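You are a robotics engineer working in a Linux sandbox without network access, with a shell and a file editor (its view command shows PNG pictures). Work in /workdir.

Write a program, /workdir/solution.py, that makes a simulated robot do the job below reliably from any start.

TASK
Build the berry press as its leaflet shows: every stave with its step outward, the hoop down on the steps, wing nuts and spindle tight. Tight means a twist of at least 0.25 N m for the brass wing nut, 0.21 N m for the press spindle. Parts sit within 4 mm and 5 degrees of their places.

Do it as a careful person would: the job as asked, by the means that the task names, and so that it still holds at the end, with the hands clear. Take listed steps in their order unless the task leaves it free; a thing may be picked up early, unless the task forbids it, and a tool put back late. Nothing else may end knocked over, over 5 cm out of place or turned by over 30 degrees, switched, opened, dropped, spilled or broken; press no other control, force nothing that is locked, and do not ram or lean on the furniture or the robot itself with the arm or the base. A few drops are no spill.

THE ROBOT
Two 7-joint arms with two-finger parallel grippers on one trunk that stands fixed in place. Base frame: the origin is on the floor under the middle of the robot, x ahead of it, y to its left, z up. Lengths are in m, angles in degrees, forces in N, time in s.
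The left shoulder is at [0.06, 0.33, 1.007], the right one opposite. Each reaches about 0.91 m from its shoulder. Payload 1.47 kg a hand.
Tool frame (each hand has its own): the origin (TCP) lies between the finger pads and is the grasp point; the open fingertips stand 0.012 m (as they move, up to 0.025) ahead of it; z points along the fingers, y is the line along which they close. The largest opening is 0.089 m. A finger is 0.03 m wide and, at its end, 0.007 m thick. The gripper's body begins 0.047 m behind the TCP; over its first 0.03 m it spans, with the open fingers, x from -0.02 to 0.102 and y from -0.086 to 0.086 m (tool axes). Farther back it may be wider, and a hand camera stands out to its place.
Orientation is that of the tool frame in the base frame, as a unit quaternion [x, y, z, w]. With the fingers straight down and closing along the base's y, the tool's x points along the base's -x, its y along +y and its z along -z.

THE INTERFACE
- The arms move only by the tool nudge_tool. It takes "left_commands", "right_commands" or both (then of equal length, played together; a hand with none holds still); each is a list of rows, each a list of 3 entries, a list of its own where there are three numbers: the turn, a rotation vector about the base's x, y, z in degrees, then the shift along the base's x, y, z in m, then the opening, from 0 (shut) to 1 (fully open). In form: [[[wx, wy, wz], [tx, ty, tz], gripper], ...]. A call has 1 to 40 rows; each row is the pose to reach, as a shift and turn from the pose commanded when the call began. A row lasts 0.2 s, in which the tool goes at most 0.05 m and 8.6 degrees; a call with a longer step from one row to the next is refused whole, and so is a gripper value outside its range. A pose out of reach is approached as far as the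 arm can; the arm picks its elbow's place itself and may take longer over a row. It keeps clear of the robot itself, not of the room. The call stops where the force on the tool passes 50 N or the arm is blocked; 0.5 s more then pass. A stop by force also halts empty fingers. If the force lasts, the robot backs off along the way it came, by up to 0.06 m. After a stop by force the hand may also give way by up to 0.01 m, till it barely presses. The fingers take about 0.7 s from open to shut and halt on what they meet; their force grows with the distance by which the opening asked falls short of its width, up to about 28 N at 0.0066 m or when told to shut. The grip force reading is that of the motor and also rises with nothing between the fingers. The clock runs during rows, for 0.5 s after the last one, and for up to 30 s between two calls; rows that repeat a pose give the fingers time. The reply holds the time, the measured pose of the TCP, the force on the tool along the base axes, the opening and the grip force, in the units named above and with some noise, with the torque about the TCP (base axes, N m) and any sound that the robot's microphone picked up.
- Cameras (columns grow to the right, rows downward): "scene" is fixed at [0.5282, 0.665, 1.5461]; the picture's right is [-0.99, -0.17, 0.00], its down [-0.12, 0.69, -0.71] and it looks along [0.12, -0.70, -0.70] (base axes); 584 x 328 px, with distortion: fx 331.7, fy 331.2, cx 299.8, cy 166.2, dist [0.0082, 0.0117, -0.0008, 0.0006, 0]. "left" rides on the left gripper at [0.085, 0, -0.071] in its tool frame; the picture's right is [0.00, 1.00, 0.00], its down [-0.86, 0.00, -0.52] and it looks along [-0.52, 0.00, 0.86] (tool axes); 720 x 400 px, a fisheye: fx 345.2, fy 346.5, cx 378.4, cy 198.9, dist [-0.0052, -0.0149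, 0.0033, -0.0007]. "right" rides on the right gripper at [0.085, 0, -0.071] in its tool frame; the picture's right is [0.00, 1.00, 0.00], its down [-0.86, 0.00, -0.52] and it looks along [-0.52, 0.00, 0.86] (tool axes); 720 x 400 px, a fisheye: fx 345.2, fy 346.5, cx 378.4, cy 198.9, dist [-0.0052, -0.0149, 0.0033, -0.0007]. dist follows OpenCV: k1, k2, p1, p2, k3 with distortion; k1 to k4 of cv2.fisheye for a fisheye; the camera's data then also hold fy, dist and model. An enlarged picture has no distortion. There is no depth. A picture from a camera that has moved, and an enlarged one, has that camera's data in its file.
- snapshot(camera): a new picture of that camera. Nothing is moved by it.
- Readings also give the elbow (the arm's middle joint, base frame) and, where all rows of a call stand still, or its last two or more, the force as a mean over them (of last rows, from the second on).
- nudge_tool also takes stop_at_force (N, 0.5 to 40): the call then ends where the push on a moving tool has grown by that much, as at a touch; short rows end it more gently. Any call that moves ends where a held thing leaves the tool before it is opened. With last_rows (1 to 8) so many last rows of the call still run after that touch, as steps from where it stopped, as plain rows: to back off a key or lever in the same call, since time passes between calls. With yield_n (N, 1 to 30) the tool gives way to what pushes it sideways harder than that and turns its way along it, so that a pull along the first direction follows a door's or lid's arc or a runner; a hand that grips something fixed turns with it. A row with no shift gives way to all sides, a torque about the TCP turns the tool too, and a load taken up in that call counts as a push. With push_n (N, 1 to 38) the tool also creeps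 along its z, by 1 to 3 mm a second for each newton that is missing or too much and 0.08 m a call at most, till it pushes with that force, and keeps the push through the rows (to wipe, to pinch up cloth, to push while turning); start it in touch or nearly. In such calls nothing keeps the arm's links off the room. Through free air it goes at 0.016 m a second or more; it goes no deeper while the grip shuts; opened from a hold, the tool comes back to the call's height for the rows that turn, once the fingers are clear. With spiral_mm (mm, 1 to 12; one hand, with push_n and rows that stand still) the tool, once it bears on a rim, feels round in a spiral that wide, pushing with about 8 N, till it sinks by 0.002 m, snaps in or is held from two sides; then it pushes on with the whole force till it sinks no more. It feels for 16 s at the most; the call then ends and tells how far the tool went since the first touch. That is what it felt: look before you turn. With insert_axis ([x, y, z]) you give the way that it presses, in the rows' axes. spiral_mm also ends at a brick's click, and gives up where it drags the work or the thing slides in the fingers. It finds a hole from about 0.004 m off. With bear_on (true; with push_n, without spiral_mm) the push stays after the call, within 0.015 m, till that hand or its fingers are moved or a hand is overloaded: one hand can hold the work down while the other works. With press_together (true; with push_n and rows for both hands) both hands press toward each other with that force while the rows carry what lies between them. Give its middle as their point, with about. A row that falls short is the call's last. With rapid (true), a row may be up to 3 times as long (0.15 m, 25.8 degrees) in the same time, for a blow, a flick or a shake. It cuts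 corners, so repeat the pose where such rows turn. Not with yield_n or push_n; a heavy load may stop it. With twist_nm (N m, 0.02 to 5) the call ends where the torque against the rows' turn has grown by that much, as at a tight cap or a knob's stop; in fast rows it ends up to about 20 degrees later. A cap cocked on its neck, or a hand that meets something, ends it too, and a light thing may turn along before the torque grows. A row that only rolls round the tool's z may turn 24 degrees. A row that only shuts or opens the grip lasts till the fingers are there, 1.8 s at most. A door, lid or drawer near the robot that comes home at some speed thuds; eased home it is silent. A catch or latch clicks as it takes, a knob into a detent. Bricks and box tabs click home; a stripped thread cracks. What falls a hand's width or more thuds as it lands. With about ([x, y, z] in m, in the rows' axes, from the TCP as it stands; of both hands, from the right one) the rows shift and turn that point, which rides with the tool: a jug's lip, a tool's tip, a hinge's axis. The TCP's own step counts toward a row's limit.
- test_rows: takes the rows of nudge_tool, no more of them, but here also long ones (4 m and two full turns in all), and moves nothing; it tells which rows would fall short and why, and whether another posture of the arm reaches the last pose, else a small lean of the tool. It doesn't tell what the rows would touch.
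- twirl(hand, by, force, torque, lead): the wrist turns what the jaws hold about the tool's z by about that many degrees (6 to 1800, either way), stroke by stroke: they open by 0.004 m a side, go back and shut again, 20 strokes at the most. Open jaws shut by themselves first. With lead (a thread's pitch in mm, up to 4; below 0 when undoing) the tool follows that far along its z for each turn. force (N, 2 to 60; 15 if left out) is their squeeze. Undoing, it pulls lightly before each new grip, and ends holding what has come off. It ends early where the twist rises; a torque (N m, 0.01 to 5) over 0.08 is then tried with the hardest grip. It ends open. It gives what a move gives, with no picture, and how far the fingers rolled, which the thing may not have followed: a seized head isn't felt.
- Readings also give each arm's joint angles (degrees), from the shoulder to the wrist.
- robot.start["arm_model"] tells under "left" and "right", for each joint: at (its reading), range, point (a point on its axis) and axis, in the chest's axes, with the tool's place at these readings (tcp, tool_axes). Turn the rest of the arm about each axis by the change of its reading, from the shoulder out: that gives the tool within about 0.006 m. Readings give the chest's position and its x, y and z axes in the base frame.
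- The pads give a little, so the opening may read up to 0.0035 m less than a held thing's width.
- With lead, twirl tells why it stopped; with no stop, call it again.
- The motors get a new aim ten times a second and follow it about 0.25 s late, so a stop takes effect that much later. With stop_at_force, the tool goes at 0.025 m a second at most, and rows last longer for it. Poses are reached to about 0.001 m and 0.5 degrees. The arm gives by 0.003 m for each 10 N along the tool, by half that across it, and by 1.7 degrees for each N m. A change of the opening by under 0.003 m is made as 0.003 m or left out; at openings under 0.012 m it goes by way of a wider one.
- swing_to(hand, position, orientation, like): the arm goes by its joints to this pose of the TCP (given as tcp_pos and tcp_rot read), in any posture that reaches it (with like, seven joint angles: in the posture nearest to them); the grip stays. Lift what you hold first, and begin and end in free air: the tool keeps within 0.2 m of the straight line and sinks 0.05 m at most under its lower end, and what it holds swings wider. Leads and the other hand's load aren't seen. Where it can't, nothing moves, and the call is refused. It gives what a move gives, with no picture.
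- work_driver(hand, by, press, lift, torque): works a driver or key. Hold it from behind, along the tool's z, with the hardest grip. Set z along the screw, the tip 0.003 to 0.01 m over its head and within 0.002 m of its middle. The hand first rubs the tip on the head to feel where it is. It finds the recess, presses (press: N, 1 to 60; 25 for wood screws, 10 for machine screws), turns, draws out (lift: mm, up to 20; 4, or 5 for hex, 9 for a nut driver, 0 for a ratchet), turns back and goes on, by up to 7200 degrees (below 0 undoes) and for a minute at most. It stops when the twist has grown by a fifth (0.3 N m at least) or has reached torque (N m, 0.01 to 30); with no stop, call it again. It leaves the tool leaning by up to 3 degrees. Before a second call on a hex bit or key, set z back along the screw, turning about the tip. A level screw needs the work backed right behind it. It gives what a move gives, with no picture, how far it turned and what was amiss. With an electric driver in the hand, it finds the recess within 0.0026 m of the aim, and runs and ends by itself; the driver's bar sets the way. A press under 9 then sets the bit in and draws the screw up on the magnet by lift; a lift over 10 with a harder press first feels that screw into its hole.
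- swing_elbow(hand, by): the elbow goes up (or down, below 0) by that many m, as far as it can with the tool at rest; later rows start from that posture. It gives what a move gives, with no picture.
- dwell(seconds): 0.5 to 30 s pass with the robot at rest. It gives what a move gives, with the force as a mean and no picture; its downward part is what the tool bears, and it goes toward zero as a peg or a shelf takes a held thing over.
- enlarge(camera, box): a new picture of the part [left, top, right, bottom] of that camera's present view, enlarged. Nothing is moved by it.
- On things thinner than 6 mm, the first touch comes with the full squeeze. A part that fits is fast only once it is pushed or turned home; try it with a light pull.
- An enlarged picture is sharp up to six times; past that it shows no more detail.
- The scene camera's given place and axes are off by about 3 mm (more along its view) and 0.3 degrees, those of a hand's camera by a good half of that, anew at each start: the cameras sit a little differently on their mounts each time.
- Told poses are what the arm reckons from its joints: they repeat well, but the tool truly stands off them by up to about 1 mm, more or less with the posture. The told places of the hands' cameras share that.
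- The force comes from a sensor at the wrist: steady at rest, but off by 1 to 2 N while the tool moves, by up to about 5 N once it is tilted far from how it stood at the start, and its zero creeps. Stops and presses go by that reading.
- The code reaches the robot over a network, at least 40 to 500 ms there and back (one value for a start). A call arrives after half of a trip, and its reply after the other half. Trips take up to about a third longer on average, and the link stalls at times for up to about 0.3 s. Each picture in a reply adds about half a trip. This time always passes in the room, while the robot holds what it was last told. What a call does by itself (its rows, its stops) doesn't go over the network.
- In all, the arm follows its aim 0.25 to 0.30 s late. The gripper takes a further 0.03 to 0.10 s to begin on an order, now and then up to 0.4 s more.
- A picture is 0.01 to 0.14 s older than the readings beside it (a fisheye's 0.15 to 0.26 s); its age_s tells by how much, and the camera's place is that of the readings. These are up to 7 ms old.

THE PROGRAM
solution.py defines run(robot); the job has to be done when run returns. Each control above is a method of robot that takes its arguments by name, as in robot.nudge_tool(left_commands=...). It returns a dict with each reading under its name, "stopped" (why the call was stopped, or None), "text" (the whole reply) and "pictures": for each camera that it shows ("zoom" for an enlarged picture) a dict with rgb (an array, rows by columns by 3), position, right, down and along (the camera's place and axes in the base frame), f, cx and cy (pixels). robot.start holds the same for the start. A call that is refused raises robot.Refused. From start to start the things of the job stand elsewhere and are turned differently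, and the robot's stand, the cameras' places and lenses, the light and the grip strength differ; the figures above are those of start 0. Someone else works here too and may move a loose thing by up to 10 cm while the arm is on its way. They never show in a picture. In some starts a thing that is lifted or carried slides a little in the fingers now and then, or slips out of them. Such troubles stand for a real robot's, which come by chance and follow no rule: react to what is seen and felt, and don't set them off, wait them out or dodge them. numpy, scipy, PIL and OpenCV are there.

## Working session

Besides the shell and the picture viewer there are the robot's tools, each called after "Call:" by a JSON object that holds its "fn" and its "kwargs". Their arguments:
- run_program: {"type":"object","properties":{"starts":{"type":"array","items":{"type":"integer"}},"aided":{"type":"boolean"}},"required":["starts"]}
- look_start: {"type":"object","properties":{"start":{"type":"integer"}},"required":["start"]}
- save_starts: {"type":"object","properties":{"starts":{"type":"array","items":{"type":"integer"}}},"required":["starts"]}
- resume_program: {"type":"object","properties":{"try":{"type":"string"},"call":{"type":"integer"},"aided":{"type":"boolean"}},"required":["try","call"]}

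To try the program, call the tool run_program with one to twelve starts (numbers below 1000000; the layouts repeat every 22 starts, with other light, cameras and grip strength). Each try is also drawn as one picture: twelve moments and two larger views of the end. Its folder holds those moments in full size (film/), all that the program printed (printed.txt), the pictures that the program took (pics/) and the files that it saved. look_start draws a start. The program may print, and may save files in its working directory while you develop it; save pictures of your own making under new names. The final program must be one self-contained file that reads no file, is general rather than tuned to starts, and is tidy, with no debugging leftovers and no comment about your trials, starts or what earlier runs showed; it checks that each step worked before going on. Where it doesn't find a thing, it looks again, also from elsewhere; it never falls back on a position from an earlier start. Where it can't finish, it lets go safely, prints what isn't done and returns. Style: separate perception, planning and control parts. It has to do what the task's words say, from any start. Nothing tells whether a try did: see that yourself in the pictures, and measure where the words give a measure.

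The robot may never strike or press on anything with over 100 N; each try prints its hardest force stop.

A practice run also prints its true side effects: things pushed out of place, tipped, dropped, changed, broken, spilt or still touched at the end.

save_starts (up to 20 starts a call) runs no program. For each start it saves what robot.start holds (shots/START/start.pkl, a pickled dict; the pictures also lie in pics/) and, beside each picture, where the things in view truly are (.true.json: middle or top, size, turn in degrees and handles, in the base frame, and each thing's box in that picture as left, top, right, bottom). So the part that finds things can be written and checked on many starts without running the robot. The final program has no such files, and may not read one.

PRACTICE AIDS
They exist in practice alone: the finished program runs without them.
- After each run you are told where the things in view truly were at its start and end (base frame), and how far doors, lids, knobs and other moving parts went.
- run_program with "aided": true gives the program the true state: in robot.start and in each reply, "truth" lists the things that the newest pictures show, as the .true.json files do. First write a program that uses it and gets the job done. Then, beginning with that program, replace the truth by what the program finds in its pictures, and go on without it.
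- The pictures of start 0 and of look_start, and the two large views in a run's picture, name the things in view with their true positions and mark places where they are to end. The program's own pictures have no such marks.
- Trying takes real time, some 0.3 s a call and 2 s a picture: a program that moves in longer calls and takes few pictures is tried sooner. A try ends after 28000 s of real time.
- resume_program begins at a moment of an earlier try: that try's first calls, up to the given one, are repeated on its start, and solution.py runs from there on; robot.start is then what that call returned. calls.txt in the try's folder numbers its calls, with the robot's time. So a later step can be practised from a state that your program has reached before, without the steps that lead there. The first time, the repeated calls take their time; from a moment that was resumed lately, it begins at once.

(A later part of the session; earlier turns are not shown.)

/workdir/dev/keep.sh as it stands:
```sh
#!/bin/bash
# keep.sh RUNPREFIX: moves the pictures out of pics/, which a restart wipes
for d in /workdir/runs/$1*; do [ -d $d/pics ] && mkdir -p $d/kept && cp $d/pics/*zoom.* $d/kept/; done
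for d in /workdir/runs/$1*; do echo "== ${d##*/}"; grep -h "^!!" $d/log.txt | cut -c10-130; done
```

```bash
cd /workdir && dev/keep.sh 031; ls runs/031_start156 | grep -v "^[os][0-9]"; cat runs/031_start156/printed.txt | cut -c1-400 | head -30
```

```text
== 031_start156
548 The berry press is built.
== 031_start163
550 The berry press is built.
== 031_start167
549 The berry press is built.
== 031_start170
425 Setback: the wing nut slipped out of the fingers.
564 The berry press is built.
== 031_start171
150 Setback: stave 5 did not go in.
441 Setback: the wing nut slipped out of the fingers.
579 The berry press is built.
== 031_start172
536 The berry press is built.
== 031_start173
279 Setback: the plate slipped out of the fingers.
539 The berry press is built.
== 031_start174
26 Setback: the beam slipped out of the fingers.
490 Setback: the spindle needs another grasp.
560 The berry press is built.
== 031_start175
535 The berry press is built.
calls.txt
film
film.png
kept
log.txt
pics
printed.txt
solution.py
                                                                                                                                                                                                                                                                                                                                                                                                                
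```

View /workdir/runs/031_start171/film.png

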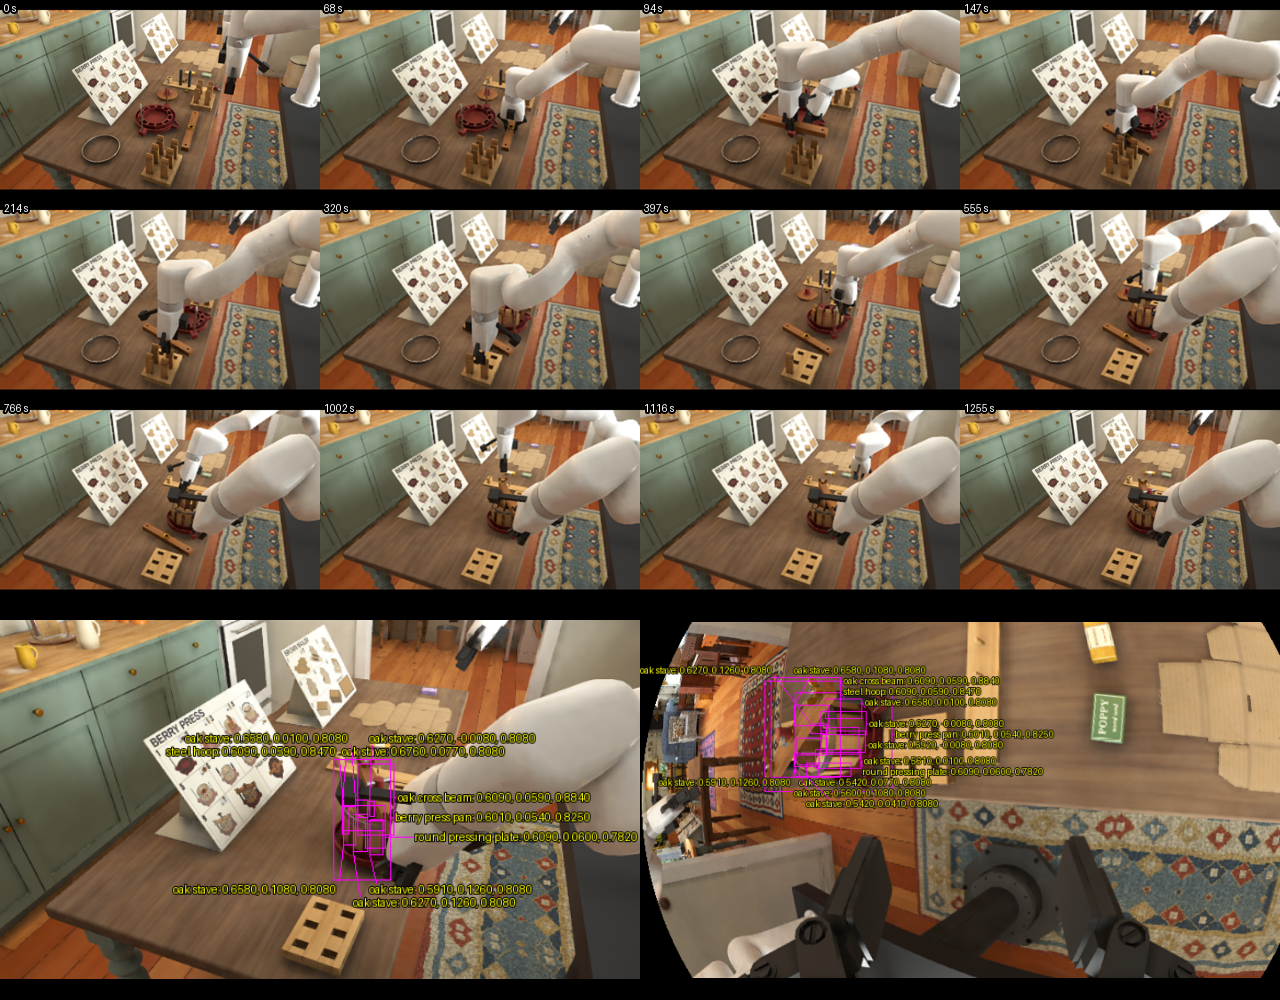

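```bash
cd /workdir && cat dev/stats.py | head -60; OMP_NUM_THREADS=1 python dev/stats.py 031 2>&1 | tail -40
```

```text
import glob,re,collections,sys,numpy as np
S=collections.defaultdict(list); C=collections.Counter(); n=0
for d in sorted(sum((glob.glob('runs/%s*'%p) for p in sys.argv[1:]),[])):
    L=open(d+'/log.txt').read().split('\n'); n+=1; kind=None
    for i,l in enumerate(L):
        m=re.match(r'    (refit|held|seated) (\D+) \(.*score ([\d.]+)',l)
        if m: S[m[1],m[2]].append(float(m[3])); kind=m[2]
        if 'spiral' in l: C['spiral '+kind]+=1
        if 'TANGLED' in l and 'nudge' in l and not any('TANGLED' in x for x in L[i-4:i]): C['tangle']+=1
        if 'at its end' in l: C['joint end']+=1; print(d,L[i-1][:60],l[60:150])
        if l.startswith('!! PRINT'): C[l.split(' ',3)[3][:60]]+=1
print(n,'runs')
for k in sorted(S): print(*k,len(S[k]),'low',np.sort(S[k])[:9],'med',np.median(S[k]))
for k,v in C.most_common(): print(v,k)
runs/031_start167 #374 t945 nudge l 16 {'push_n': 4, 'twist_nm': 0.15} (545.1   can: row 16 (row 16: joint 7 at its end (1 is at the shoulder); short by 0.0 m and 5.0 de
runs/031_start167 #379 t960 nudge l 16 {'push_n': 4, 'twist_nm': 0.15} (545.2   can: row 16 (row 16: joint 7 at its end (1 is at the shoulder); short by 0.0 m and 5.0 de
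runs/031_start167 #384 t975 nudge l 16 {'push_n': 4, 'twist_nm': 0.15} (544.8   can: row 16 (row 16: joint 7 at its end (1 is at the shoulder); short by 0.0 m and 3.0 de
runs/031_start174 #392 t1024 nudge l 16 {'push_n': 4, 'twist_nm': 0.15} (554.5  can: row 16 (row 16: joint 7 at its end (1 is at the shoulder); short by 0.0 m and 1.0 de
9 runs
held beam 19 low [0.82 0.83 0.85 0.87 0.87 0.88 0.89 0.89 0.91] med 0.92
held hoop 15 low [0.69 0.72 0.75 0.75 0.75 0.76 0.78 0.78 0.79] med 0.78
held plate 9 low [0.76 0.76 0.77 0.77 0.79 0.79 0.79 0.81 0.81] med 0.79
held spindle 11 low [0.77 0.78 0.8  0.81 0.81 0.87 0.87 0.88 0.88] med 0.87
held stave 114 low [0.78 0.78 0.79 0.79 0.8  0.8  0.81 0.81 0.82] med 0.89
held tube 20 low [0.77 0.79 0.82 0.82 0.83 0.83 0.83 0.83 0.83] med 0.845
held wing nut 19 low [0.83 0.85 0.86 0.87 0.87 0.88 0.88 0.89 0.9 ] med 0.91
refit beam 19 low [0.94 0.94 0.95 0.95 0.95 0.95 0.95 0.95 0.95] med 0.96
refit hoop 9 low [0.87 0.88 0.89 0.89 0.9  0.9  0.91 0.91 0.94] med 0.9
refit pan 10 low [0.73 0.73 0.79 0.79 0.79 0.82 0.84 0.92 0.92] med 0.8049999999999999
refit plate 10 low [0.72 0.81 0.86 0.88 0.9  0.91 0.92 0.92 0.96] med 0.905
refit spindle 11 low [0.73 0.76 0.78 0.8  0.81 0.81 0.82 0.83 0.84] med 0.81
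refit stave 109 low [0.86 0.86 0.86 0.87 0.87 0.87 0.87 0.87 0.87] med 0.92
refit tube 18 low [0.91 0.92 0.95 0.95 0.95 0.96 0.97 0.97 0.97] med 0.975
refit wing nut 20 low [0.96 0.97 0.97 0.97 0.97 0.97 0.97 0.98 0.98] med 0.98
seated beam 9 low [0.85 0.88 0.89 0.9  0.9  0.9  0.91 0.92 0.92] med 0.9
seated hoop 9 low [0.65 0.65 0.7  0.73 0.73 0.76 0.81 0.85 0.85] med 0.73
seated plate 9 low [0.64 0.84 0.87 0.87 0.89 0.91 0.91 0.93 0.93] med 0.89
seated spindle 27 low [0.72 0.75 0.76 0.78 0.79 0.8  0.8  0.81 0.81] med 0.84
seated stave 108 low [0.74 0.75 0.77 0.77 0.78 0.79 0.79 0.8  0.81] med 0.885
seated tube 18 low [0.82 0.84 0.87 0.88 0.88 0.88 0.9  0.9  0.9 ] med 0.905
seated wing nut 54 low [0.71 0.74 0.75 0.77 0.78 0.78 0.79 0.8  0.8 ] med 0.84
9 The berry press is built.
7 joint end
5 tangle
3 spiral stave
2 spiral tube
2 Setback: the wing nut slipped out of the fingers.
1 spiral spindle
1 spiral beam
1 Setback: stave 5 did not go in.
1 spiral wing nut
1 Setback: the plate slipped out of the fingers.
1 Setback: the beam slipped out of the fingers.
1 Setback: the spindle needs another grasp.
```

```bash
cd /workdir && cat dev/lg.sh; dev/lg.sh 031_start171 132 165 | cut -c1-190
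```

```text
#!/bin/bash
# lg.sh RUN from to
f=$(ls -d /workdir/runs/$1*|head -1)/log.txt
awk -v a=$2 -v b=${3:-99999} '/^#/{n=substr($1,2)+0} n>=a&&n<=b' $f | grep -v "^#[0-9]* look" | sed "s/ nudge//; s/{'stop_at_force': \([0-9.]*\)}/g\1/; s/the force on the tool changed by as much as w/TOUCH/" | if [ -z "$M" ]; then sed 's/ M [-0-9. ]*w/ w/'; else cat; fi | cut -c1-${W:-165}
    register pan (608.8 58.0 740.4 y-60.1 t0.0) moved 0.4 -1.2 0.5 rot 0.0 0.0 -0.2 score 0.90  TRUTH d -0.4 -0.7 0.9 dyaw -0.1 tilt 0
    align pan moved 0.9 -0.1 -0.9 rot 0.00 -0.05 0.08 score 0.74
    held stave (559.3 107.7 802.2 y44.9 t0.2) moved 0.0 -0.3 -0.2 rot 0.0 -0.1 -0.0 score 0.94 0.94 0.93 TRUTH d -0.6 -0.4 -0.3 dyaw -0.1 tilt 0
#134 t305 l 2  (556.2 104.5 889.4 y44.9 t0.3) F 0.1 0.1 -0.2 w13.9 j7 62  
#135 t308 l 14 g5 (556.8 104.1 842.8 y44.9 t0.3) F 0.3 0.0 -0.1 w13.9 j7 61  TOUCH
#136 t310 l 2  (556.8 104.1 842.8 y44.9 t0.3) F 0.1 0.0 0.0 w28.1 j7 61  
#137 t313 l 13 g10 (557.4 103.5 902.7 y44.9 t0.3) F 0.3 0.0 -0.2 w28.1 j7 63  
    register pan (608.9 58.1 740.1 y-60.1 t0.0) moved 0.0 0.0 -0.3 rot 0.0 0.0 0.0 score 0.91  TRUTH d -0.4 -0.7 0.6 dyaw -0.1 tilt 0
    align pan moved 0.9 0.0 -0.7 rot 0.02 -0.04 0.09 score 0.75
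    seated stave (559.9 107.2 755.4 y45.1 t0.2) moved -0.1 -0.0 -0.4 rot -0.1 -0.2 0.2 score 0.92 0.94 0.90 TRUTH d -0.2 -0.9 -1.1 dyaw 0.1 tilt 0
== SAVE 139 install stave 4 real 568 cpu 73
#140 t320 l 27  (597.6 405.4 894.2 y178.3 t0.2) F 0.2 -0.2 -0.2 w60.1 j7 156  
    refit stave (599.4 405.2 747.8 y-1.5 t0.2) moved 0.6 -0.0 0.0 rot 0.0 -0.0 0.4 score 0.92  TRUTH d 1.3 0.1 0.3 dyaw 0.5 tilt 0
#142 t321 l 2  (599.2 404.7 894.6 y178.2 t0.2) F 0.3 -0.1 -0.2 w28.1 j7 156  
#143 t324 l 14 g7 (599.5 404.8 834.9 y178.3 t0.2) F 0.1 0.0 0.0 w28.1 j7 153  
#144 t326 l 2  (599.5 404.8 834.7 y178.2 t0.2) F 0.1 0.1 0.0 w13.9 j7 153  
#145 t328 l 6  (599.5 404.7 875.1 y178.3 t0.2) F 0.3 0.2 -0.6 w13.9 j7 155  
#146 t335 l 30  (566.0 212.7 1039.9 y12.2 t0.2) F 0.4 0.1 -0.7 w13.9 j7 23  
#147 t340 l 21  (541.7 76.4 974.6 y-105.0 t0.2) F 0.4 0.2 -0.2 w13.9 j7 -79  
#148 t344 l 18 g7 (542.3 76.3 889.9 y-105.0 t0.1) F 0.2 0.1 -0.1 w13.9 j7 -81  
    register pan (608.7 59.2 740.1 y-59.9 t0.0) moved -0.1 1.1 0.0 rot 0.0 0.0 0.2 score 0.93  TRUTH d -0.5 0.4 0.6 dyaw 0.1 tilt 0
    align pan moved 1.1 -0.7 -1.0 rot 0.02 -0.04 0.04 score 0.75
    held stave (541.9 75.3 803.2 y75.1 t2.0) moved -0.9 -2.4 0.2 rot 1.9 -0.8 0.1 score 0.86 0.88 0.83 TRUTH d -0.8 -1.4 1.7 dyaw 0.1 tilt 0
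!! PRINT 150 Setback: stave 5 did not go in.
#151 t353 l 27  (536.4 290.6 851.5 y-0.3 t2.1) F 0.1 0.1 -0.3 w13.9 j7 -1  
    held stave (540.7 290.2 764.8 y179.7 t0.1) moved 0.0 0.0 -0.2 rot -0.0 -0.2 0.0 score 0.90  TRUTH d 1.5 0.2 1.3 dyaw -0.3 tilt 2
#153 t354 l 2  (536.4 290.4 851.7 y-0.3 t2.0) F 0.3 0.0 -0.5 w13.9 j7 -1  
#154 t356 l 11 g4 (535.8 289.9 828.6 y-0.3 t2.0) F 0.0 0.2 0.4 w13.9 j7 -2  TOUCH
#155 t358 l 2  (535.8 289.9 828.6 y-0.3 t2.0) F 0.0 0.2 -0.1 w28.1 j7 -2  
#156 t361 l 14 g10 (534.2 290.7 889.2 y-0.3 t2.0) F 0.2 0.0 -0.2 w28.1 j7 2  
#157 t365 l 15  (450.0 229.4 1049.7 y0.1 t44.8) F 0.3 0.4 0.2 w88.8 j7 42  
#159 t367 l 9  (538.5 359.9 1051.9 y0.1 t38.8) F 0.1 0.6 0.1 w88.8 j7 14  
    TRACK stave * (539.8 289.4 741.5 y-179.8 t0.1) moved 0.0 -0.1 -0.4 like 0.88 TRUTH d -1.1 -0.6 1.0 dyaw 0.2 tilt 0
#161 t372 l 14  (539.8 290.2 888.3 y0.6 t0.2) F 0.1 0.0 0.1 w59.7 j7 1  
    refit stave (540.7 289.2 741.5 y179.8 t0.1) moved 0.9 -0.2 -0.0 rot -0.0 0.0 -0.4 score 0.97  TRUTH d -0.2 -0.7 1.0 dyaw -0.2 tilt 0
#163 t373 l 2  (540.7 289.5 888.6 y-0.1 t0.2) F -0.1 0.1 -0.1 w28.1 j7 0  
#164 t377 l 14 g7 (540.9 289.7 828.2 y-0.0 t0.2) F 0.1 0.0 0.0 w27.7 j7 -4  
#165 t378 l 2  (540.9 289.7 828.2 y-0.0 t0.2) F 0.0 0.0 -0.1 w13.9 j7 -5  
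```

```bash
cd /workdir && dev/lg.sh 031_start171 434 446 | cut -c1-190; echo; dev/lg.sh 031_start170 419 430 | cut -c1-190; grep -h -B2 TANGLED runs/031*/log.txt | grep nudge | cut -c1-200 | head -20
```

```text
    align pan moved 1.5 0.5 -0.3 rot 0.01 -0.09 0.16 score 0.68
    seated wing nut (552.0 155.7 890.7 y20.9 t0.1) moved -0.1 0.0 -7.5 rot -0.1 -0.3 161.5 score 0.87 0.95 0.78 
== SAVE 434 tighten wing nut 1 real 1513 cpu 129
#435 t952 l 14  (499.7 420.0 1060.1 y13.6 t38.4) F 0.1 0.4 -0.1 w56.1 j7 -35  
#436 t956 r 17  (729.0 -317.7 828.1 y17.9 t7.6) F -0.3 0.5 -0.3 w60.1 j7 -35  
    refit wing nut (731.2 -315.9 740.0 y17.9 t0.0) moved -0.3 0.7 0.1 rot -0.0 -0.0 0.2 score 0.99  
#438 t957 r 2  (728.8 -316.6 828.4 y18.0 t7.6) F -0.3 0.4 -0.3 w34.0 j7 -35  
#439 t960 r 14 g7 (728.8 -316.0 768.2 y18.0 t7.6) F -0.1 0.3 -0.1 w34.0 j7 -37  
#440 t962 r 2  (728.8 -316.0 768.4 y18.0 t7.6) F -0.1 0.2 0.2 w20.1 j7 -37  
#441 t963 r 6  (728.8 -317.1 808.7 y18.0 t7.6) F -0.4 0.4 -0.6 w0.0 j7 -35  the held thing left the tool; the commanded p
!! PRINT 441 Setback: the wing nut slipped out of the fingers.
#442 t967 r 15  (601.1 -256.4 1053.4 y0.0 t34.6) F -0.7 0.3 0.1 w88.8 j7 27  
#444 t970 r 10  (715.1 -386.5 1055.3 y0.0 t31.2) F -0.6 0.2 0.2 w88.8 j7 -22  
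    TRACK wing nut * (735.4 -328.3 737.5 y16.7 t0.0) moved 3.9 -11.6 -2.4 like 0.73 
#446 t981 r 17  (735.4 -328.7 825.4 y16.7 t0.3) F -0.5 0.4 -0.3 w60.1 j7 -31  

#419 t956 l 19  (499.8 420.1 1059.6 y13.2 t38.4) F -0.5 0.1 -0.1 w56.0 j7 7  
#420 t962 r 23  (803.5 -506.8 828.0 y-32.9 t14.9) F -0.3 -0.7 -1.0 w59.2 j7 15  
    refit wing nut (807.0 -509.1 739.9 y57.1 t0.0) moved -0.3 -0.1 1.3 rot 0.0 0.0 -0.0 score 0.98  
#422 t963 r 2  (803.6 -507.3 830.2 y-32.9 t15.0) F -0.4 -0.5 -0.9 w59.2 j7 15  
#423 t967 r 14 g7 (804.2 -507.0 769.9 y-32.9 t15.0) F -0.5 -0.1 -1.0 w59.2 j7 14  
#424 t969 r 2  (804.1 -507.5 769.8 y-32.7 t14.7) F -0.1 -0.6 -1.1 w45.5 j7 14  
#425 t970 r 6  (803.5 -507.9 809.8 y-32.7 t14.8) F -0.5 -0.5 -0.9 w22.9 j7 14  the held thing left the tool; the commanded p
!! PRINT 425 Setback: the wing nut slipped out of the fingers.
#426 t975 r 21  (669.8 -449.5 1055.0 y0.0 t30.9) F -0.4 -0.1 -1.4 w88.7 j7 -22  
#428 t978 r 10  (790.4 -579.8 1055.1 y-0.1 t30.9) F -0.5 -0.2 -0.7 w88.7 j7 -32  
    TRACK wing nut * (810.6 -511.0 739.2 y64.6 t0.0) moved 3.3 -2.0 0.6 like 0.79 
#430 t986 r 20  (807.3 -508.9 828.7 y-25.4 t15.0) F -0.5 -0.6 -1.3 w59.6 j7 5  
#319 t812 nudge r 18  (500.1 -420.2 1060.0 y-13.1 t38.3) F 0.3 -1.2 -0.2 M 0.20 0.07 0.10 w32.0 j7 -13  
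#320 t817 nudge l 18  (700.8 209.4 827.8 y-0.1 t0.1) F 0.6 1.0 0.6 M -0.15 0.07 0.00 w60.0 j7 31  TANGLED 161 -55 -132 74 -41 68 31 
#321 t820 nudge l 10 {'stop_at_force': 15} (700.3 209.6 858.1 y-0.1 t0.1) F 0.2 0.7 0.3 M -0.11 0.02 -0.01 w60.0 j7 30  TANGLED 160 -53 -130 73 -40 72 30 
#268 t598 nudge r 16  (499.7 -419.7 1059.8 y-13.3 t38.3) F -0.1 0.1 -0.8 M 0.03 -0.06 -0.03 w28.1 j7 -44  TANGLED 115 19 -148 126 51 72 -44 
#284 t638 nudge l 21  (500.3 420.0 1059.9 y13.0 t38.0) F -0.6 0.5 -0.2 M -0.09 -0.07 0.02 w18.0 j7 -16  
#285 t641 nudge r 10 {'stop_at_force': 15} (500.0 -419.7 1090.0 y-13.3 t38.3) F -0.1 -0.1 -1.1 M 0.08 -0.09 -0.02 w59.9 j7 -42  TANGLED 116 20 -150 122 50 76 -42 
#209 t471 nudge r 23  (500.2 -419.8 1059.8 y-13.2 t38.3) F -0.4 -0.4 0.6 M -0.01 0.00 0.02 w28.1 j7 -36  
#210 t475 nudge l 14  (653.6 402.5 894.0 y-2.1 t0.3) F 0.1 0.4 -0.1 M -0.04 0.01 0.00 w60.1 j7 12  TANGLED 132 -41 -125 90 -36 68 12 
#211 t477 nudge l 10 {'stop_at_force': 15} (653.9 402.6 923.7 y-2.1 t0.4) F 0.1 0.1 -0.7 M -0.01 0.02 -0.01 w60.1 j7 11  TANGLED 132 -40 -123 87 -34 72 11 
#413 t1074 nudge l 14  (500.3 419.8 1060.0 y13.2 t38.2) F 0.2 -0.1 -0.4 M -0.02 0.00 -0.03 w55.3 j7 -25  
#414 t1080 nudge r 21  (757.9 -357.6 826.6 y-23.0 t0.2) F 0.0 0.5 -0.2 M -0.09 -0.01 0.02 w59.9 j7 35  TANGLED 159 -64 -138 52 -38 75 35 
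#415 t1084 nudge r 10 {'stop_at_force': 15} (757.8 -357.4 856.1 y-23.0 t0.2) F -0.2 0.4 -0.3 M -0.07 -0.04 0.04 w59.9 j7 34  TANGLED 160 -62 -137 49 -38 79 34 
```

Call:
{"fn": "run_program", "kwargs": {"starts": [176,177,179,180,181,182,183,184,186], "aided": true}}

```text
start 176: the program ran to its end; ended at 1613 s after 634 calls; force stops 0; side effects: none; picture: runs/032_start176/film.png
truly, at the start (base frame, m): berry press pan middle [0.757, -0.015, 0.825], turned -93.0 degrees; oak stave middle [0.563, 0.325, 0.8], turned 1.0 degrees; oak stave middle [0.563, 0.277, 0.8], turned 1.0 degrees; oak stave middle [0.564, 0.229, 0.8], turned 1.0 degrees; oak stave middle [0.619, 0.326, 0.8], turned 1.0 degrees; oak stave middle [0.619, 0.278, 0.8], turned 1.0 degrees; oak stave middle [0.62, 0.23, 0.8], turned 1.0 degrees; oak stave middle [0.536, -0.177, 0.8], turned -180.0 degrees; oak stave middle [0.536, -0.225, 0.8], turned -180.0 degrees; oak stave middle [0.536, -0.273, 0.8], turned -180.0 degrees; oak stave middle [0.592, -0.177, 0.8], turned -180.0 degrees; oak stave middle [0.592, -0.225, 0.8], turned -180.0 degrees; oak stave middle [0.592, -0.273, 0.8], turned -180.0 degrees; steel hoop middle [0.772, 0.246, 0.748], turned -24.0 degrees; round pressing plate middle [0.739, -0.238, 0.766], turned -9.0 degrees; oak cross beam middle [0.566, 0.034, 0.754], turned -73.0 degrees
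truly, at the end (base frame, m): berry press pan middle [0.592, -0.051, 0.825], turned -56.0 degrees; oak stave middle [0.665, -0.023, 0.808], turned -71.0 degrees; oak stave middle [0.548, 0.0, 0.808], turned 49.0 degrees; oak stave middle [0.613, 0.022, 0.808], turned -11.0 degrees; oak stave middle [0.532, -0.032, 0.808], turned 79.0 degrees; oak stave middle [0.577, 0.02, 0.808], turned 19.0 degrees; oak stave middle [0.645, 0.006, 0.808], turned -41.0 degrees; oak stave middle [0.668, -0.059, 0.808], turned -101.0 degrees; oak stave middle [0.622, -0.111, 0.808], turned -161.0 degrees; oak stave middle [0.554, -0.098, 0.808], turned 139.0 degrees; oak stave middle [0.534, -0.068, 0.808], turned 109.0 degrees; oak stave middle [0.652, -0.091, 0.808], turned -131.0 degrees; oak stave middle [0.586, -0.114, 0.808], turned 169.0 degrees; steel hoop middle [0.599, -0.046, 0.847], turned -51.0 degrees; round pressing plate middle [0.599, -0.045, 0.782], turned -6.0 degrees; oak cross beam middle [0.6, -0.046, 0.884], turned -56.0 degrees

start 177: the program ran to its end; ended at 1450 s after 578 calls; force stops 0; side effects: none; picture: runs/032_start177/film.png
truly, at the start (base frame, m): berry press pan middle [0.768, -0.016, 0.825], turned -91.0 degrees; oak stave middle [0.575, 0.337, 0.8], turned 0.0 degrees; oak stave middle [0.575, 0.289, 0.8], turned 0.0 degrees; oak stave middle [0.575, 0.241, 0.8], turned 0.0 degrees; oak stave middle [0.631, 0.337, 0.8], turned 0.0 degrees; oak stave middle [0.631, 0.289, 0.8], turned 0.0 degrees; oak stave middle [0.631, 0.241, 0.8], turned 0.0 degrees; oak stave middle [0.543, -0.179, 0.8], turned -179.0 degrees; oak stave middle [0.544, -0.227, 0.8], turned -179.0 degrees; oak stave middle [0.544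, -0.275, 0.8], turned -179.0 degrees; oak stave middle [0.599, -0.178, 0.8], turned -179.0 degrees; oak stave middle [0.6, -0.226, 0.8], turned -179.0 degrees; oak stave middle [0.6, -0.274, 0.8], turned -179.0 degrees; steel hoop middle [0.777, 0.239, 0.748], turned -109.0 degrees; round pressing plate middle [0.725, -0.229, 0.766], turned 177.0 degrees; oak cross beam middle [0.591, 0.036, 0.754], turned -81.0 degrees
truly, at the end (base frame, m): berry press pan middle [0.595, -0.05, 0.825], turned -56.0 degrees; oak stave middle [0.535, -0.032, 0.808], turned 79.0 degrees; oak stave middle [0.58, 0.021, 0.808], turned 19.0 degrees; oak stave middle [0.648, 0.007, 0.808], turned -41.0 degrees; oak stave middle [0.668, -0.022, 0.808], turned -70.0 degrees; oak stave middle [0.55, 0.0, 0.808], turned 50.0 degrees; oak stave middle [0.616, 0.023, 0.808], turned -11.0 degrees; oak stave middle [0.671, -0.058, 0.808], turned -100.0 degrees; oak stave middle [0.626, -0.11, 0.808], turned -161.0 degrees; oak stave middle [0.558, -0.097, 0.808], turned 139.0 degrees; oak stave middle [0.537, -0.068, 0.808], turned 109.0 degrees; oak stave middle [0.655, -0.09, 0.808], turned -131.0 degrees; oak stave middle [0.59, -0.113, 0.808], turned 169.0 degrees; steel hoop middle [0.602, -0.045, 0.847], turned -156.0 degrees; round pressing plate middle [0.604, -0.046, 0.782], turned -114.0 degrees; oak cross beam middle [0.603, -0.046, 0.884], turned -56.0 degrees

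start 179: the program ran to its end; ended at 1154 s after 537 calls; force stops 0; side effects: none; picture: runs/032_start179/film.png
truly, at the start (base frame, m): berry press pan middle [0.765, 0.054, 0.825], turned -94.0 degrees; oak stave middle [0.58, 0.371, 0.8], turned 11.0 degrees; oak stave middle [0.589, 0.324, 0.8], turned 11.0 degrees; oak stave middle [0.598, 0.277, 0.8], turned 11.0 degrees; oak stave middle [0.636, 0.381, 0.8], turned 11.0 degrees; oak stave middle [0.644, 0.334, 0.8], turned 11.0 degrees; oak stave middle [0.653, 0.287, 0.8], turned 11.0 degrees; oak stave middle [0.564, -0.124, 0.8], turned -176.0 degrees; oak stave middle [0.567, -0.172, 0.8], turned -176.0 degrees; oak stave middle [0.571, -0.219, 0.8], turned -176.0 degrees; oak stave middle [0.62, -0.12, 0.8], turned -176.0 degrees; oak stave middle [0.623, -0.168, 0.8], turned -176.0 degrees; oak stave middle [0.626, -0.216, 0.8], turned -176.0 degrees; steel hoop middle [0.784, 0.314, 0.748], turned -87.0 degrees; round pressing plate middle [0.833, -0.173, 0.766], turned 88.0 degrees; oak cross beam middle [0.547, 0.092, 0.754], turned -81.0 degrees
truly, at the end (base frame, m): berry press pan middle [0.595, 0.015, 0.825], turned -58.0 degrees; oak stave middle [0.552, 0.068, 0.808], turned 47.0 degrees; oak stave middle [0.582, 0.087, 0.808], turned 17.0 degrees; oak stave middle [0.65, 0.071, 0.808], turned -43.0 degrees; oak stave middle [0.669, 0.041, 0.808], turned -73.0 degrees; oak stave middle [0.535, 0.036, 0.808], turned 77.0 degrees; oak stave middle [0.618, 0.088, 0.808], turned -13.0 degrees; oak stave middle [0.67, 0.005, 0.808], turned -103.0 degrees; oak stave middle [0.623, -0.046, 0.808], turned -162.0 degrees; oak stave middle [0.555, -0.03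, 0.808], turned 138.0 degrees; oak stave middle [0.536, 0.0, 0.808], turned 107.0 degrees; oak stave middle [0.654, -0.026, 0.808], turned -133.0 degrees; oak stave middle [0.588, -0.047, 0.808], turned 167.0 degrees; steel hoop middle [0.602, 0.021, 0.847], turned -141.0 degrees; round pressing plate middle [0.602, 0.021, 0.782], turned 91.0 degrees; oak cross beam middle [0.604, 0.02, 0.884], turned -58.0 degrees

start 180: the program ran to its end; ended at 1324 s after 579 calls; force stops 0; side effects: none; picture: runs/032_start180/film.png
truly, at the start (base frame, m): berry press pan middle [0.709, 0.093, 0.825], turned -90.0 degrees; oak stave middle [0.588, 0.417, 0.8], turned -11.0 degrees; oak stave middle [0.579, 0.369, 0.8], turned -11.0 degrees; oak stave middle [0.57, 0.322, 0.8], turned -11.0 degrees; oak stave middle [0.643, 0.406, 0.8], turned -11.0 degrees; oak stave middle [0.634, 0.359, 0.8], turned -11.0 degrees; oak stave middle [0.625, 0.312, 0.8], turned -11.0 degrees; oak stave middle [0.586, -0.082, 0.8], turned 178.0 degrees; oak stave middle [0.585, -0.13, 0.8], turned 178.0 degrees; oak stave middle [0.583, -0.178, 0.8], turned 178.0 degrees; oak stave middle [0.642, -0.084, 0.8], turned 178.0 degrees; oak stave middle [0.641, -0.132, 0.8], turned 178.0 degrees; oak stave middle [0.639, -0.18, 0.8], turned 178.0 degrees; steel hoop middle [0.781, 0.331, 0.748], turned -105.0 degrees; round pressing plate middle [0.788, -0.137, 0.766], turned 91.0 degrees; oak cross beam middle [0.545, 0.117, 0.754], turned -95.0 degrees
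truly, at the end (base frame, m): berry press pan middle [0.597, 0.061, 0.825], turned -62.0 degrees; oak stave middle [0.673, 0.081, 0.808], turned -77.0 degrees; oak stave middle [0.558, 0.116, 0.808], turned 43.0 degrees; oak stave middle [0.625, 0.132, 0.808], turned -17.0 degrees; oak stave middle [0.539, 0.086, 0.808], turned 73.0 degrees; oak stave middle [0.589, 0.133, 0.808], turned 13.0 degrees; oak stave middle [0.656, 0.113, 0.808], turned -47.0 degrees; oak stave middle [0.538, 0.05, 0.808], turned 103.0 degrees; oak stave middle [0.652, 0.015, 0.808], turned -137.0 degrees; oak stave middle [0.585, -0.001, 0.808], turned 163.0 degrees; oak stave middle [0.671, 0.045, 0.808], turned -107.0 degrees; oak stave middle [0.621, -0.002, 0.808], turned -167.0 degrees; oak stave middle [0.555, 0.018, 0.808], turned 133.0 degrees; steel hoop middle [0.606, 0.065, 0.847], turned -115.0 degrees; round pressing plate middle [0.606, 0.066, 0.782], turned 134.0 degrees; oak cross beam middle [0.605, 0.066, 0.884], turned -62.0 degrees

start 181: the program ran to its end; ended at 1222 s after 545 calls; force stops 0; side effects: none; picture: runs/032_start181/film.png
truly, at the start (base frame, m): berry press pan middle [0.709, 0.095, 0.825], turned -94.0 degrees; oak stave middle [0.54, 0.413, 0.8], turned 9.0 degrees; oak stave middle [0.547, 0.366, 0.8], turned 9.0 degrees; oak stave middle [0.555, 0.318, 0.8], turned 9.0 degrees; oak stave middle [0.595, 0.422, 0.8], turned 9.0 degrees; oak stave middle [0.603, 0.375, 0.8], turned 9.0 degrees; oak stave middle [0.61, 0.327, 0.8], turned 9.0 degrees; oak stave middle [0.56, -0.081, 0.8], turned -180.0 degrees; oak stave middle [0.56, -0.129, 0.8], turned -180.0 degrees; oak stave middle [0.56, -0.177, 0.8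], turned -180.0 degrees; oak stave middle [0.616, -0.081, 0.8], turned -180.0 degrees; oak stave middle [0.616, -0.129, 0.8], turned -180.0 degrees; oak stave middle [0.616, -0.177, 0.8], turned -180.0 degrees; steel hoop middle [0.808, 0.369, 0.748], turned 34.0 degrees; round pressing plate middle [0.775, -0.135, 0.766], turned -123.0 degrees; oak cross beam middle [0.529, 0.115, 0.754], turned -89.0 degrees
truly, at the end (base frame, m): berry press pan middle [0.601, 0.048, 0.825], turned -61.0 degrees; oak stave middle [0.543, 0.071, 0.808], turned 74.0 degrees; oak stave middle [0.593, 0.119, 0.808], turned 14.0 degrees; oak stave middle [0.659, 0.1, 0.808], turned -46.0 degrees; oak stave middle [0.677, 0.069, 0.808], turned -76.0 degrees; oak stave middle [0.561, 0.102, 0.808], turned 44.0 degrees; oak stave middle [0.629, 0.119, 0.808], turned -16.0 degrees; oak stave middle [0.676, 0.033, 0.808], turned -106.0 degrees; oak stave middle [0.627, -0.015, 0.808], turned -165.0 degrees; oak stave middle [0.56, 0.004, 0.808], turned 134.0 degrees; oak stave middle [0.542, 0.035, 0.808], turned 104.0 degrees; oak stave middle [0.658, 0.002, 0.808], turned -136.0 degrees; oak stave middle [0.59, -0.014, 0.808], turned 164.0 degrees; steel hoop middle [0.609, 0.052, 0.847], turned 32.0 degrees; round pressing plate middle [0.61, 0.053, 0.782], turned -98.0 degrees; oak cross beam middle [0.609, 0.053, 0.884], turned -61.0 degrees

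start 182: the program ran to its end; ended at 1249 s after 565 calls; force stops 0; side effects: none; picture: runs/032_start182/film.png
truly, at the start (base frame, m): berry press pan middle [0.73, 0.1, 0.825], turned -90.0 degrees; oak stave middle [0.572, 0.427, 0.8], turned -3.0 degrees; oak stave middle [0.569, 0.379, 0.8], turned -3.0 degrees; oak stave middle [0.567, 0.331, 0.8], turned -3.0 degrees; oak stave middle [0.628, 0.424, 0.8], turned -3.0 degrees; oak stave middle [0.625, 0.376, 0.8], turned -3.0 degrees; oak stave middle [0.623, 0.328, 0.8], turned -3.0 degrees; oak stave middle [0.56, -0.079, 0.8], turned 178.0 degrees; oak stave middle [0.559, -0.127, 0.8], turned 178.0 degrees; oak stave middle [0.557, -0.175, 0.8], turned 178.0 degrees; oak stave middle [0.616, -0.081, 0.8], turned 178.0 degrees; oak stave middle [0.615, -0.129, 0.8], turned 178.0 degrees; oak stave middle [0.613, -0.177, 0.8], turned 178.0 degrees; steel hoop middle [0.808, 0.349, 0.748], turned 115.0 degrees; round pressing plate middle [0.761, -0.131, 0.766], turned -129.0 degrees; oak cross beam middle [0.572, 0.089, 0.754], turned -94.0 degrees
truly, at the end (base frame, m): berry press pan middle [0.599, 0.057, 0.825], turned -57.0 degrees; oak stave middle [0.673, 0.083, 0.808], turned -72.0 degrees; oak stave middle [0.556, 0.109, 0.808], turned 48.0 degrees; oak stave middle [0.622, 0.13, 0.808], turned -12.0 degrees; oak stave middle [0.539, 0.077, 0.808], turned 78.0 degrees; oak stave middle [0.586, 0.128, 0.808], turned 18.0 degrees; oak stave middle [0.654, 0.113, 0.808], turned -42.0 degrees; oak stave middle [0.675, 0.047, 0.808], turned -102.0 degrees; oak stave middle [0.628, -0.004, 0.808], turned -162.0 degrees; oak stave middle [0.56, 0.011, 0.808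], turned 138.0 degrees; oak stave middle [0.541, 0.041, 0.808], turned 107.0 degrees; oak stave middle [0.658, 0.016, 0.808], turned -132.0 degrees; oak stave middle [0.592, -0.005, 0.808], turned 168.0 degrees; steel hoop middle [0.606, 0.063, 0.847], turned 64.0 degrees; round pressing plate middle [0.608, 0.063, 0.782], turned -104.0 degrees; oak cross beam middle [0.607, 0.062, 0.884], turned -57.0 degrees

start 183: the program ran to its end; ended at 1407 s after 571 calls; force stops 0; side effects: none; picture: runs/032_start183/film.png
truly, at the start (base frame, m): berry press pan middle [0.739, 0.107, 0.825], turned -81.0 degrees; oak stave middle [0.551, 0.404, 0.8], turned 8.0 degrees; oak stave middle [0.558, 0.356, 0.8], turned 8.0 degrees; oak stave middle [0.565, 0.309, 0.8], turned 8.0 degrees; oak stave middle [0.607, 0.412, 0.8], turned 8.0 degrees; oak stave middle [0.614, 0.364, 0.8], turned 8.0 degrees; oak stave middle [0.62, 0.317, 0.8], turned 8.0 degrees; oak stave middle [0.55, -0.08, 0.8], turned -174.0 degrees; oak stave middle [0.554, -0.128, 0.8], turned -174.0 degrees; oak stave middle [0.559, -0.176, 0.8], turned -174.0 degrees; oak stave middle [0.605, -0.075, 0.8], turned -174.0 degrees; oak stave middle [0.61, -0.122, 0.8], turned -174.0 degrees; oak stave middle [0.615, -0.17, 0.8], turned -174.0 degrees; steel hoop middle [0.777, 0.365, 0.748], turned 15.0 degrees; round pressing plate middle [0.829, -0.125, 0.766], turned 157.0 degrees; oak cross beam middle [0.566, 0.119, 0.754], turned -93.0 degrees
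truly, at the end (base frame, m): berry press pan middle [0.598, 0.063, 0.825], turned -65.0 degrees; oak stave middle [0.541, 0.09, 0.808], turned 71.0 degrees; oak stave middle [0.594, 0.135, 0.808], turned 11.0 degrees; oak stave middle [0.659, 0.111, 0.808], turned -50.0 degrees; oak stave middle [0.675, 0.079, 0.808], turned -80.0 degrees; oak stave middle [0.562, 0.12, 0.808], turned 40.0 degrees; oak stave middle [0.63, 0.132, 0.808], turned -20.0 degrees; oak stave middle [0.672, 0.044, 0.808], turned -109.0 degrees; oak stave middle [0.619, -0.001, 0.808], turned -170.0 degrees; oak stave middle [0.554, 0.022, 0.809], turned 131.0 degrees; oak stave middle [0.539, 0.054, 0.809], turned 101.0 degrees; oak stave middle [0.652, 0.014, 0.808], turned -140.0 degrees; oak stave middle [0.584, 0.002, 0.809], turned 160.0 degrees; steel hoop middle [0.608, 0.068, 0.847], turned -42.0 degrees; round pressing plate middle [0.608, 0.067, 0.782], turned -149.0 degrees; oak cross beam middle [0.607, 0.066, 0.884], turned -64.0 degrees

start 184: the program ran to its end; ended at 1515 s after 673 calls; force stops 0; side effects: none; picture: runs/032_start184/film.png
truly, at the start (base frame, m): berry press pan middle [0.737, 0.1, 0.825], turned -97.0 degrees; oak stave middle [0.55, 0.377, 0.8], turned 5.0 degrees; oak stave middle [0.554, 0.329, 0.8], turned 5.0 degrees; oak stave middle [0.558, 0.281, 0.8], turned 5.0 degrees; oak stave middle [0.606, 0.382, 0.8], turned 5.0 degrees; oak stave middle [0.61, 0.334, 0.8], turned 5.0 degrees; oak stave middle [0.614, 0.286, 0.8], turned 5.0 degrees; oak stave middle [0.545, -0.077, 0.8], turned 178.0 degrees; oak stave middle [0.543, -0.125, 0.8], turned 178.0 degrees; oak stave middle [0.541, -0.173, 0.8],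 turned 178.0 degrees; oak stave middle [0.6, -0.079, 0.8], turned 178.0 degrees; oak stave middle [0.599, -0.127, 0.8], turned 178.0 degrees; oak stave middle [0.597, -0.175, 0.8], turned 178.0 degrees; steel hoop middle [0.754, 0.349, 0.748], turned 166.0 degrees; round pressing plate middle [0.721, -0.141, 0.766], turned 20.0 degrees; oak cross beam middle [0.557, 0.091, 0.754], turned -79.0 degrees
truly, at the end (base frame, m): berry press pan middle [0.594, 0.049, 0.825], turned -59.0 degrees; oak stave middle [0.535, 0.071, 0.808], turned 76.0 degrees; oak stave middle [0.583, 0.12, 0.808], turned 16.0 degrees; oak stave middle [0.65, 0.104, 0.808], turned -44.0 degrees; oak stave middle [0.669, 0.073, 0.808], turned -74.0 degrees; oak stave middle [0.552, 0.102, 0.808], turned 46.0 degrees; oak stave middle [0.619, 0.121, 0.808], turned -14.0 degrees; oak stave middle [0.669, 0.037, 0.808], turned -104.0 degrees; oak stave middle [0.621, -0.013, 0.808], turned -164.0 degrees; oak stave middle [0.554, 0.004, 0.808], turned 136.0 degrees; oak stave middle [0.535, 0.034, 0.808], turned 106.0 degrees; oak stave middle [0.652, 0.006, 0.808], turned -134.0 degrees; oak stave middle [0.585, -0.013, 0.808], turned 166.0 degrees; steel hoop middle [0.601, 0.054, 0.847], turned 108.0 degrees; round pressing plate middle [0.602, 0.053, 0.782], turned -23.0 degrees; oak cross beam middle [0.603, 0.053, 0.884], turned -59.0 degrees

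start 186: the program ran to its end; ended at 1356 s after 572 calls; force stops 0; side effects: none; picture: runs/032_start186/film.png
truly, at the start (base frame, m): berry press pan middle [0.691, -0.005, 0.825], turned -86.0 degrees; oak stave middle [0.533, 0.277, 0.8], turned 0.0 degrees; oak stave middle [0.533, 0.229, 0.8], turned 0.0 degrees; oak stave middle [0.533, 0.181, 0.8], turned 0.0 degrees; oak stave middle [0.589, 0.276, 0.8], turned 0.0 degrees; oak stave middle [0.589, 0.228, 0.8], turned 0.0 degrees; oak stave middle [0.589, 0.18, 0.8], turned 0.0 degrees; oak stave middle [0.54, -0.197, 0.8], turned 178.0 degrees; oak stave middle [0.539, -0.245, 0.8], turned 178.0 degrees; oak stave middle [0.537, -0.292, 0.8], turned 178.0 degrees; oak stave middle [0.596, -0.198, 0.8], turned 178.0 degrees; oak stave middle [0.595, -0.246, 0.8], turned 178.0 degrees; oak stave middle [0.593, -0.294, 0.8], turned 178.0 degrees; steel hoop middle [0.776, 0.261, 0.748], turned -1.0 degrees; round pressing plate middle [0.73, -0.223, 0.766], turned 175.0 degrees; oak cross beam middle [0.515, 0.001, 0.754], turned -89.0 degrees
truly, at the end (base frame, m): berry press pan middle [0.591, -0.063, 0.825], turned -57.0 degrees; oak stave middle [0.665, -0.036, 0.808], turned -72.0 degrees; oak stave middle [0.548, -0.011, 0.808], turned 48.0 degrees; oak stave middle [0.614, 0.01, 0.808], turned -12.0 degrees; oak stave middle [0.531, -0.043, 0.809], turned 78.0 degrees; oak stave middle [0.578, 0.008, 0.808], turned 18.0 degrees; oak stave middle [0.646, -0.006, 0.808], turned -42.0 degrees; oak stave middle [0.667, -0.072, 0.808], turned -103.0 degrees; oak stave middle [0.621, -0.124, 0.808], turned -163.0 degrees; oak stave middle [0.552, -0.109, 0.808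], turned 138.0 degrees; oak stave middle [0.534, -0.079, 0.808], turned 108.0 degrees; oak stave middle [0.65, -0.104, 0.808], turned -132.0 degrees; oak stave middle [0.585, -0.126, 0.808], turned 168.0 degrees; steel hoop middle [0.599, -0.057, 0.847], turned -32.0 degrees; round pressing plate middle [0.6, -0.056, 0.782], turned -37.0 degrees; oak cross beam middle [0.6, -0.058, 0.884], turned -57.0 degrees
```

```bash
cd /workdir && dev/keep.sh 032
```

```text
== 032_start176
27 Setback: the fingers did not get round the beam.
421 Setback: the fingers did not get round the wing nut.
436 Setback: the fingers did not get round the wing nut.
442 Setback: the wing nut is not where it was.
448 Setback: the wing nut is not where it was.
454 Setback: the wing nut is not where it was.
460 Setback: the wing nut is not where it was.
466 Setback: the wing nut is not where it was.
472 Setback: the wing nut is not where it was.
487 Setback: the wing nut is not where it was.
632 The berry press is built.
== 032_start177
336 Setback: the wing nut is not where it was.
420 Setback: the fingers did not get round the wing nut.
577 The berry press is built.
== 032_start179
536 The berry press is built.
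== 032_start180
67 Setback: the stave did not come along.
174 Setback: the fingers did not get round the stave.
440 Setback: the wing nut slipped out of the fingers.
511 Setback: the spindle needs another grasp.
578 The berry press is built.
== 032_start181
544 The berry press is built.
== 032_start182
272 Setback: the hoop slipped out of the fingers.
564 The berry press is built.
== 032_start183
267 Setback: the hoop slipped out of the fingers.
570 The berry press is built.
== 032_start184
27 Setback: the beam slipped out of the fingers.
315 Setback: the tube slipped out of the fingers.
338 Setback: the tube needs another grasp.
372 Setback: tube 2 did not go in.
386 Setback: the tube needs another grasp.
390 Setback: the tube needs another grasp.
399 Setback: the tube slipped out of the fingers.
407 Setback: the tube needs another grasp.
412 Setback: the tube needs another grasp.
431 Setback: the tube needs another grasp.
672 The berry press is built.
== 032_start186
336 Setback: tube 2 is not seen in its place.
570 The berry press is built.
```

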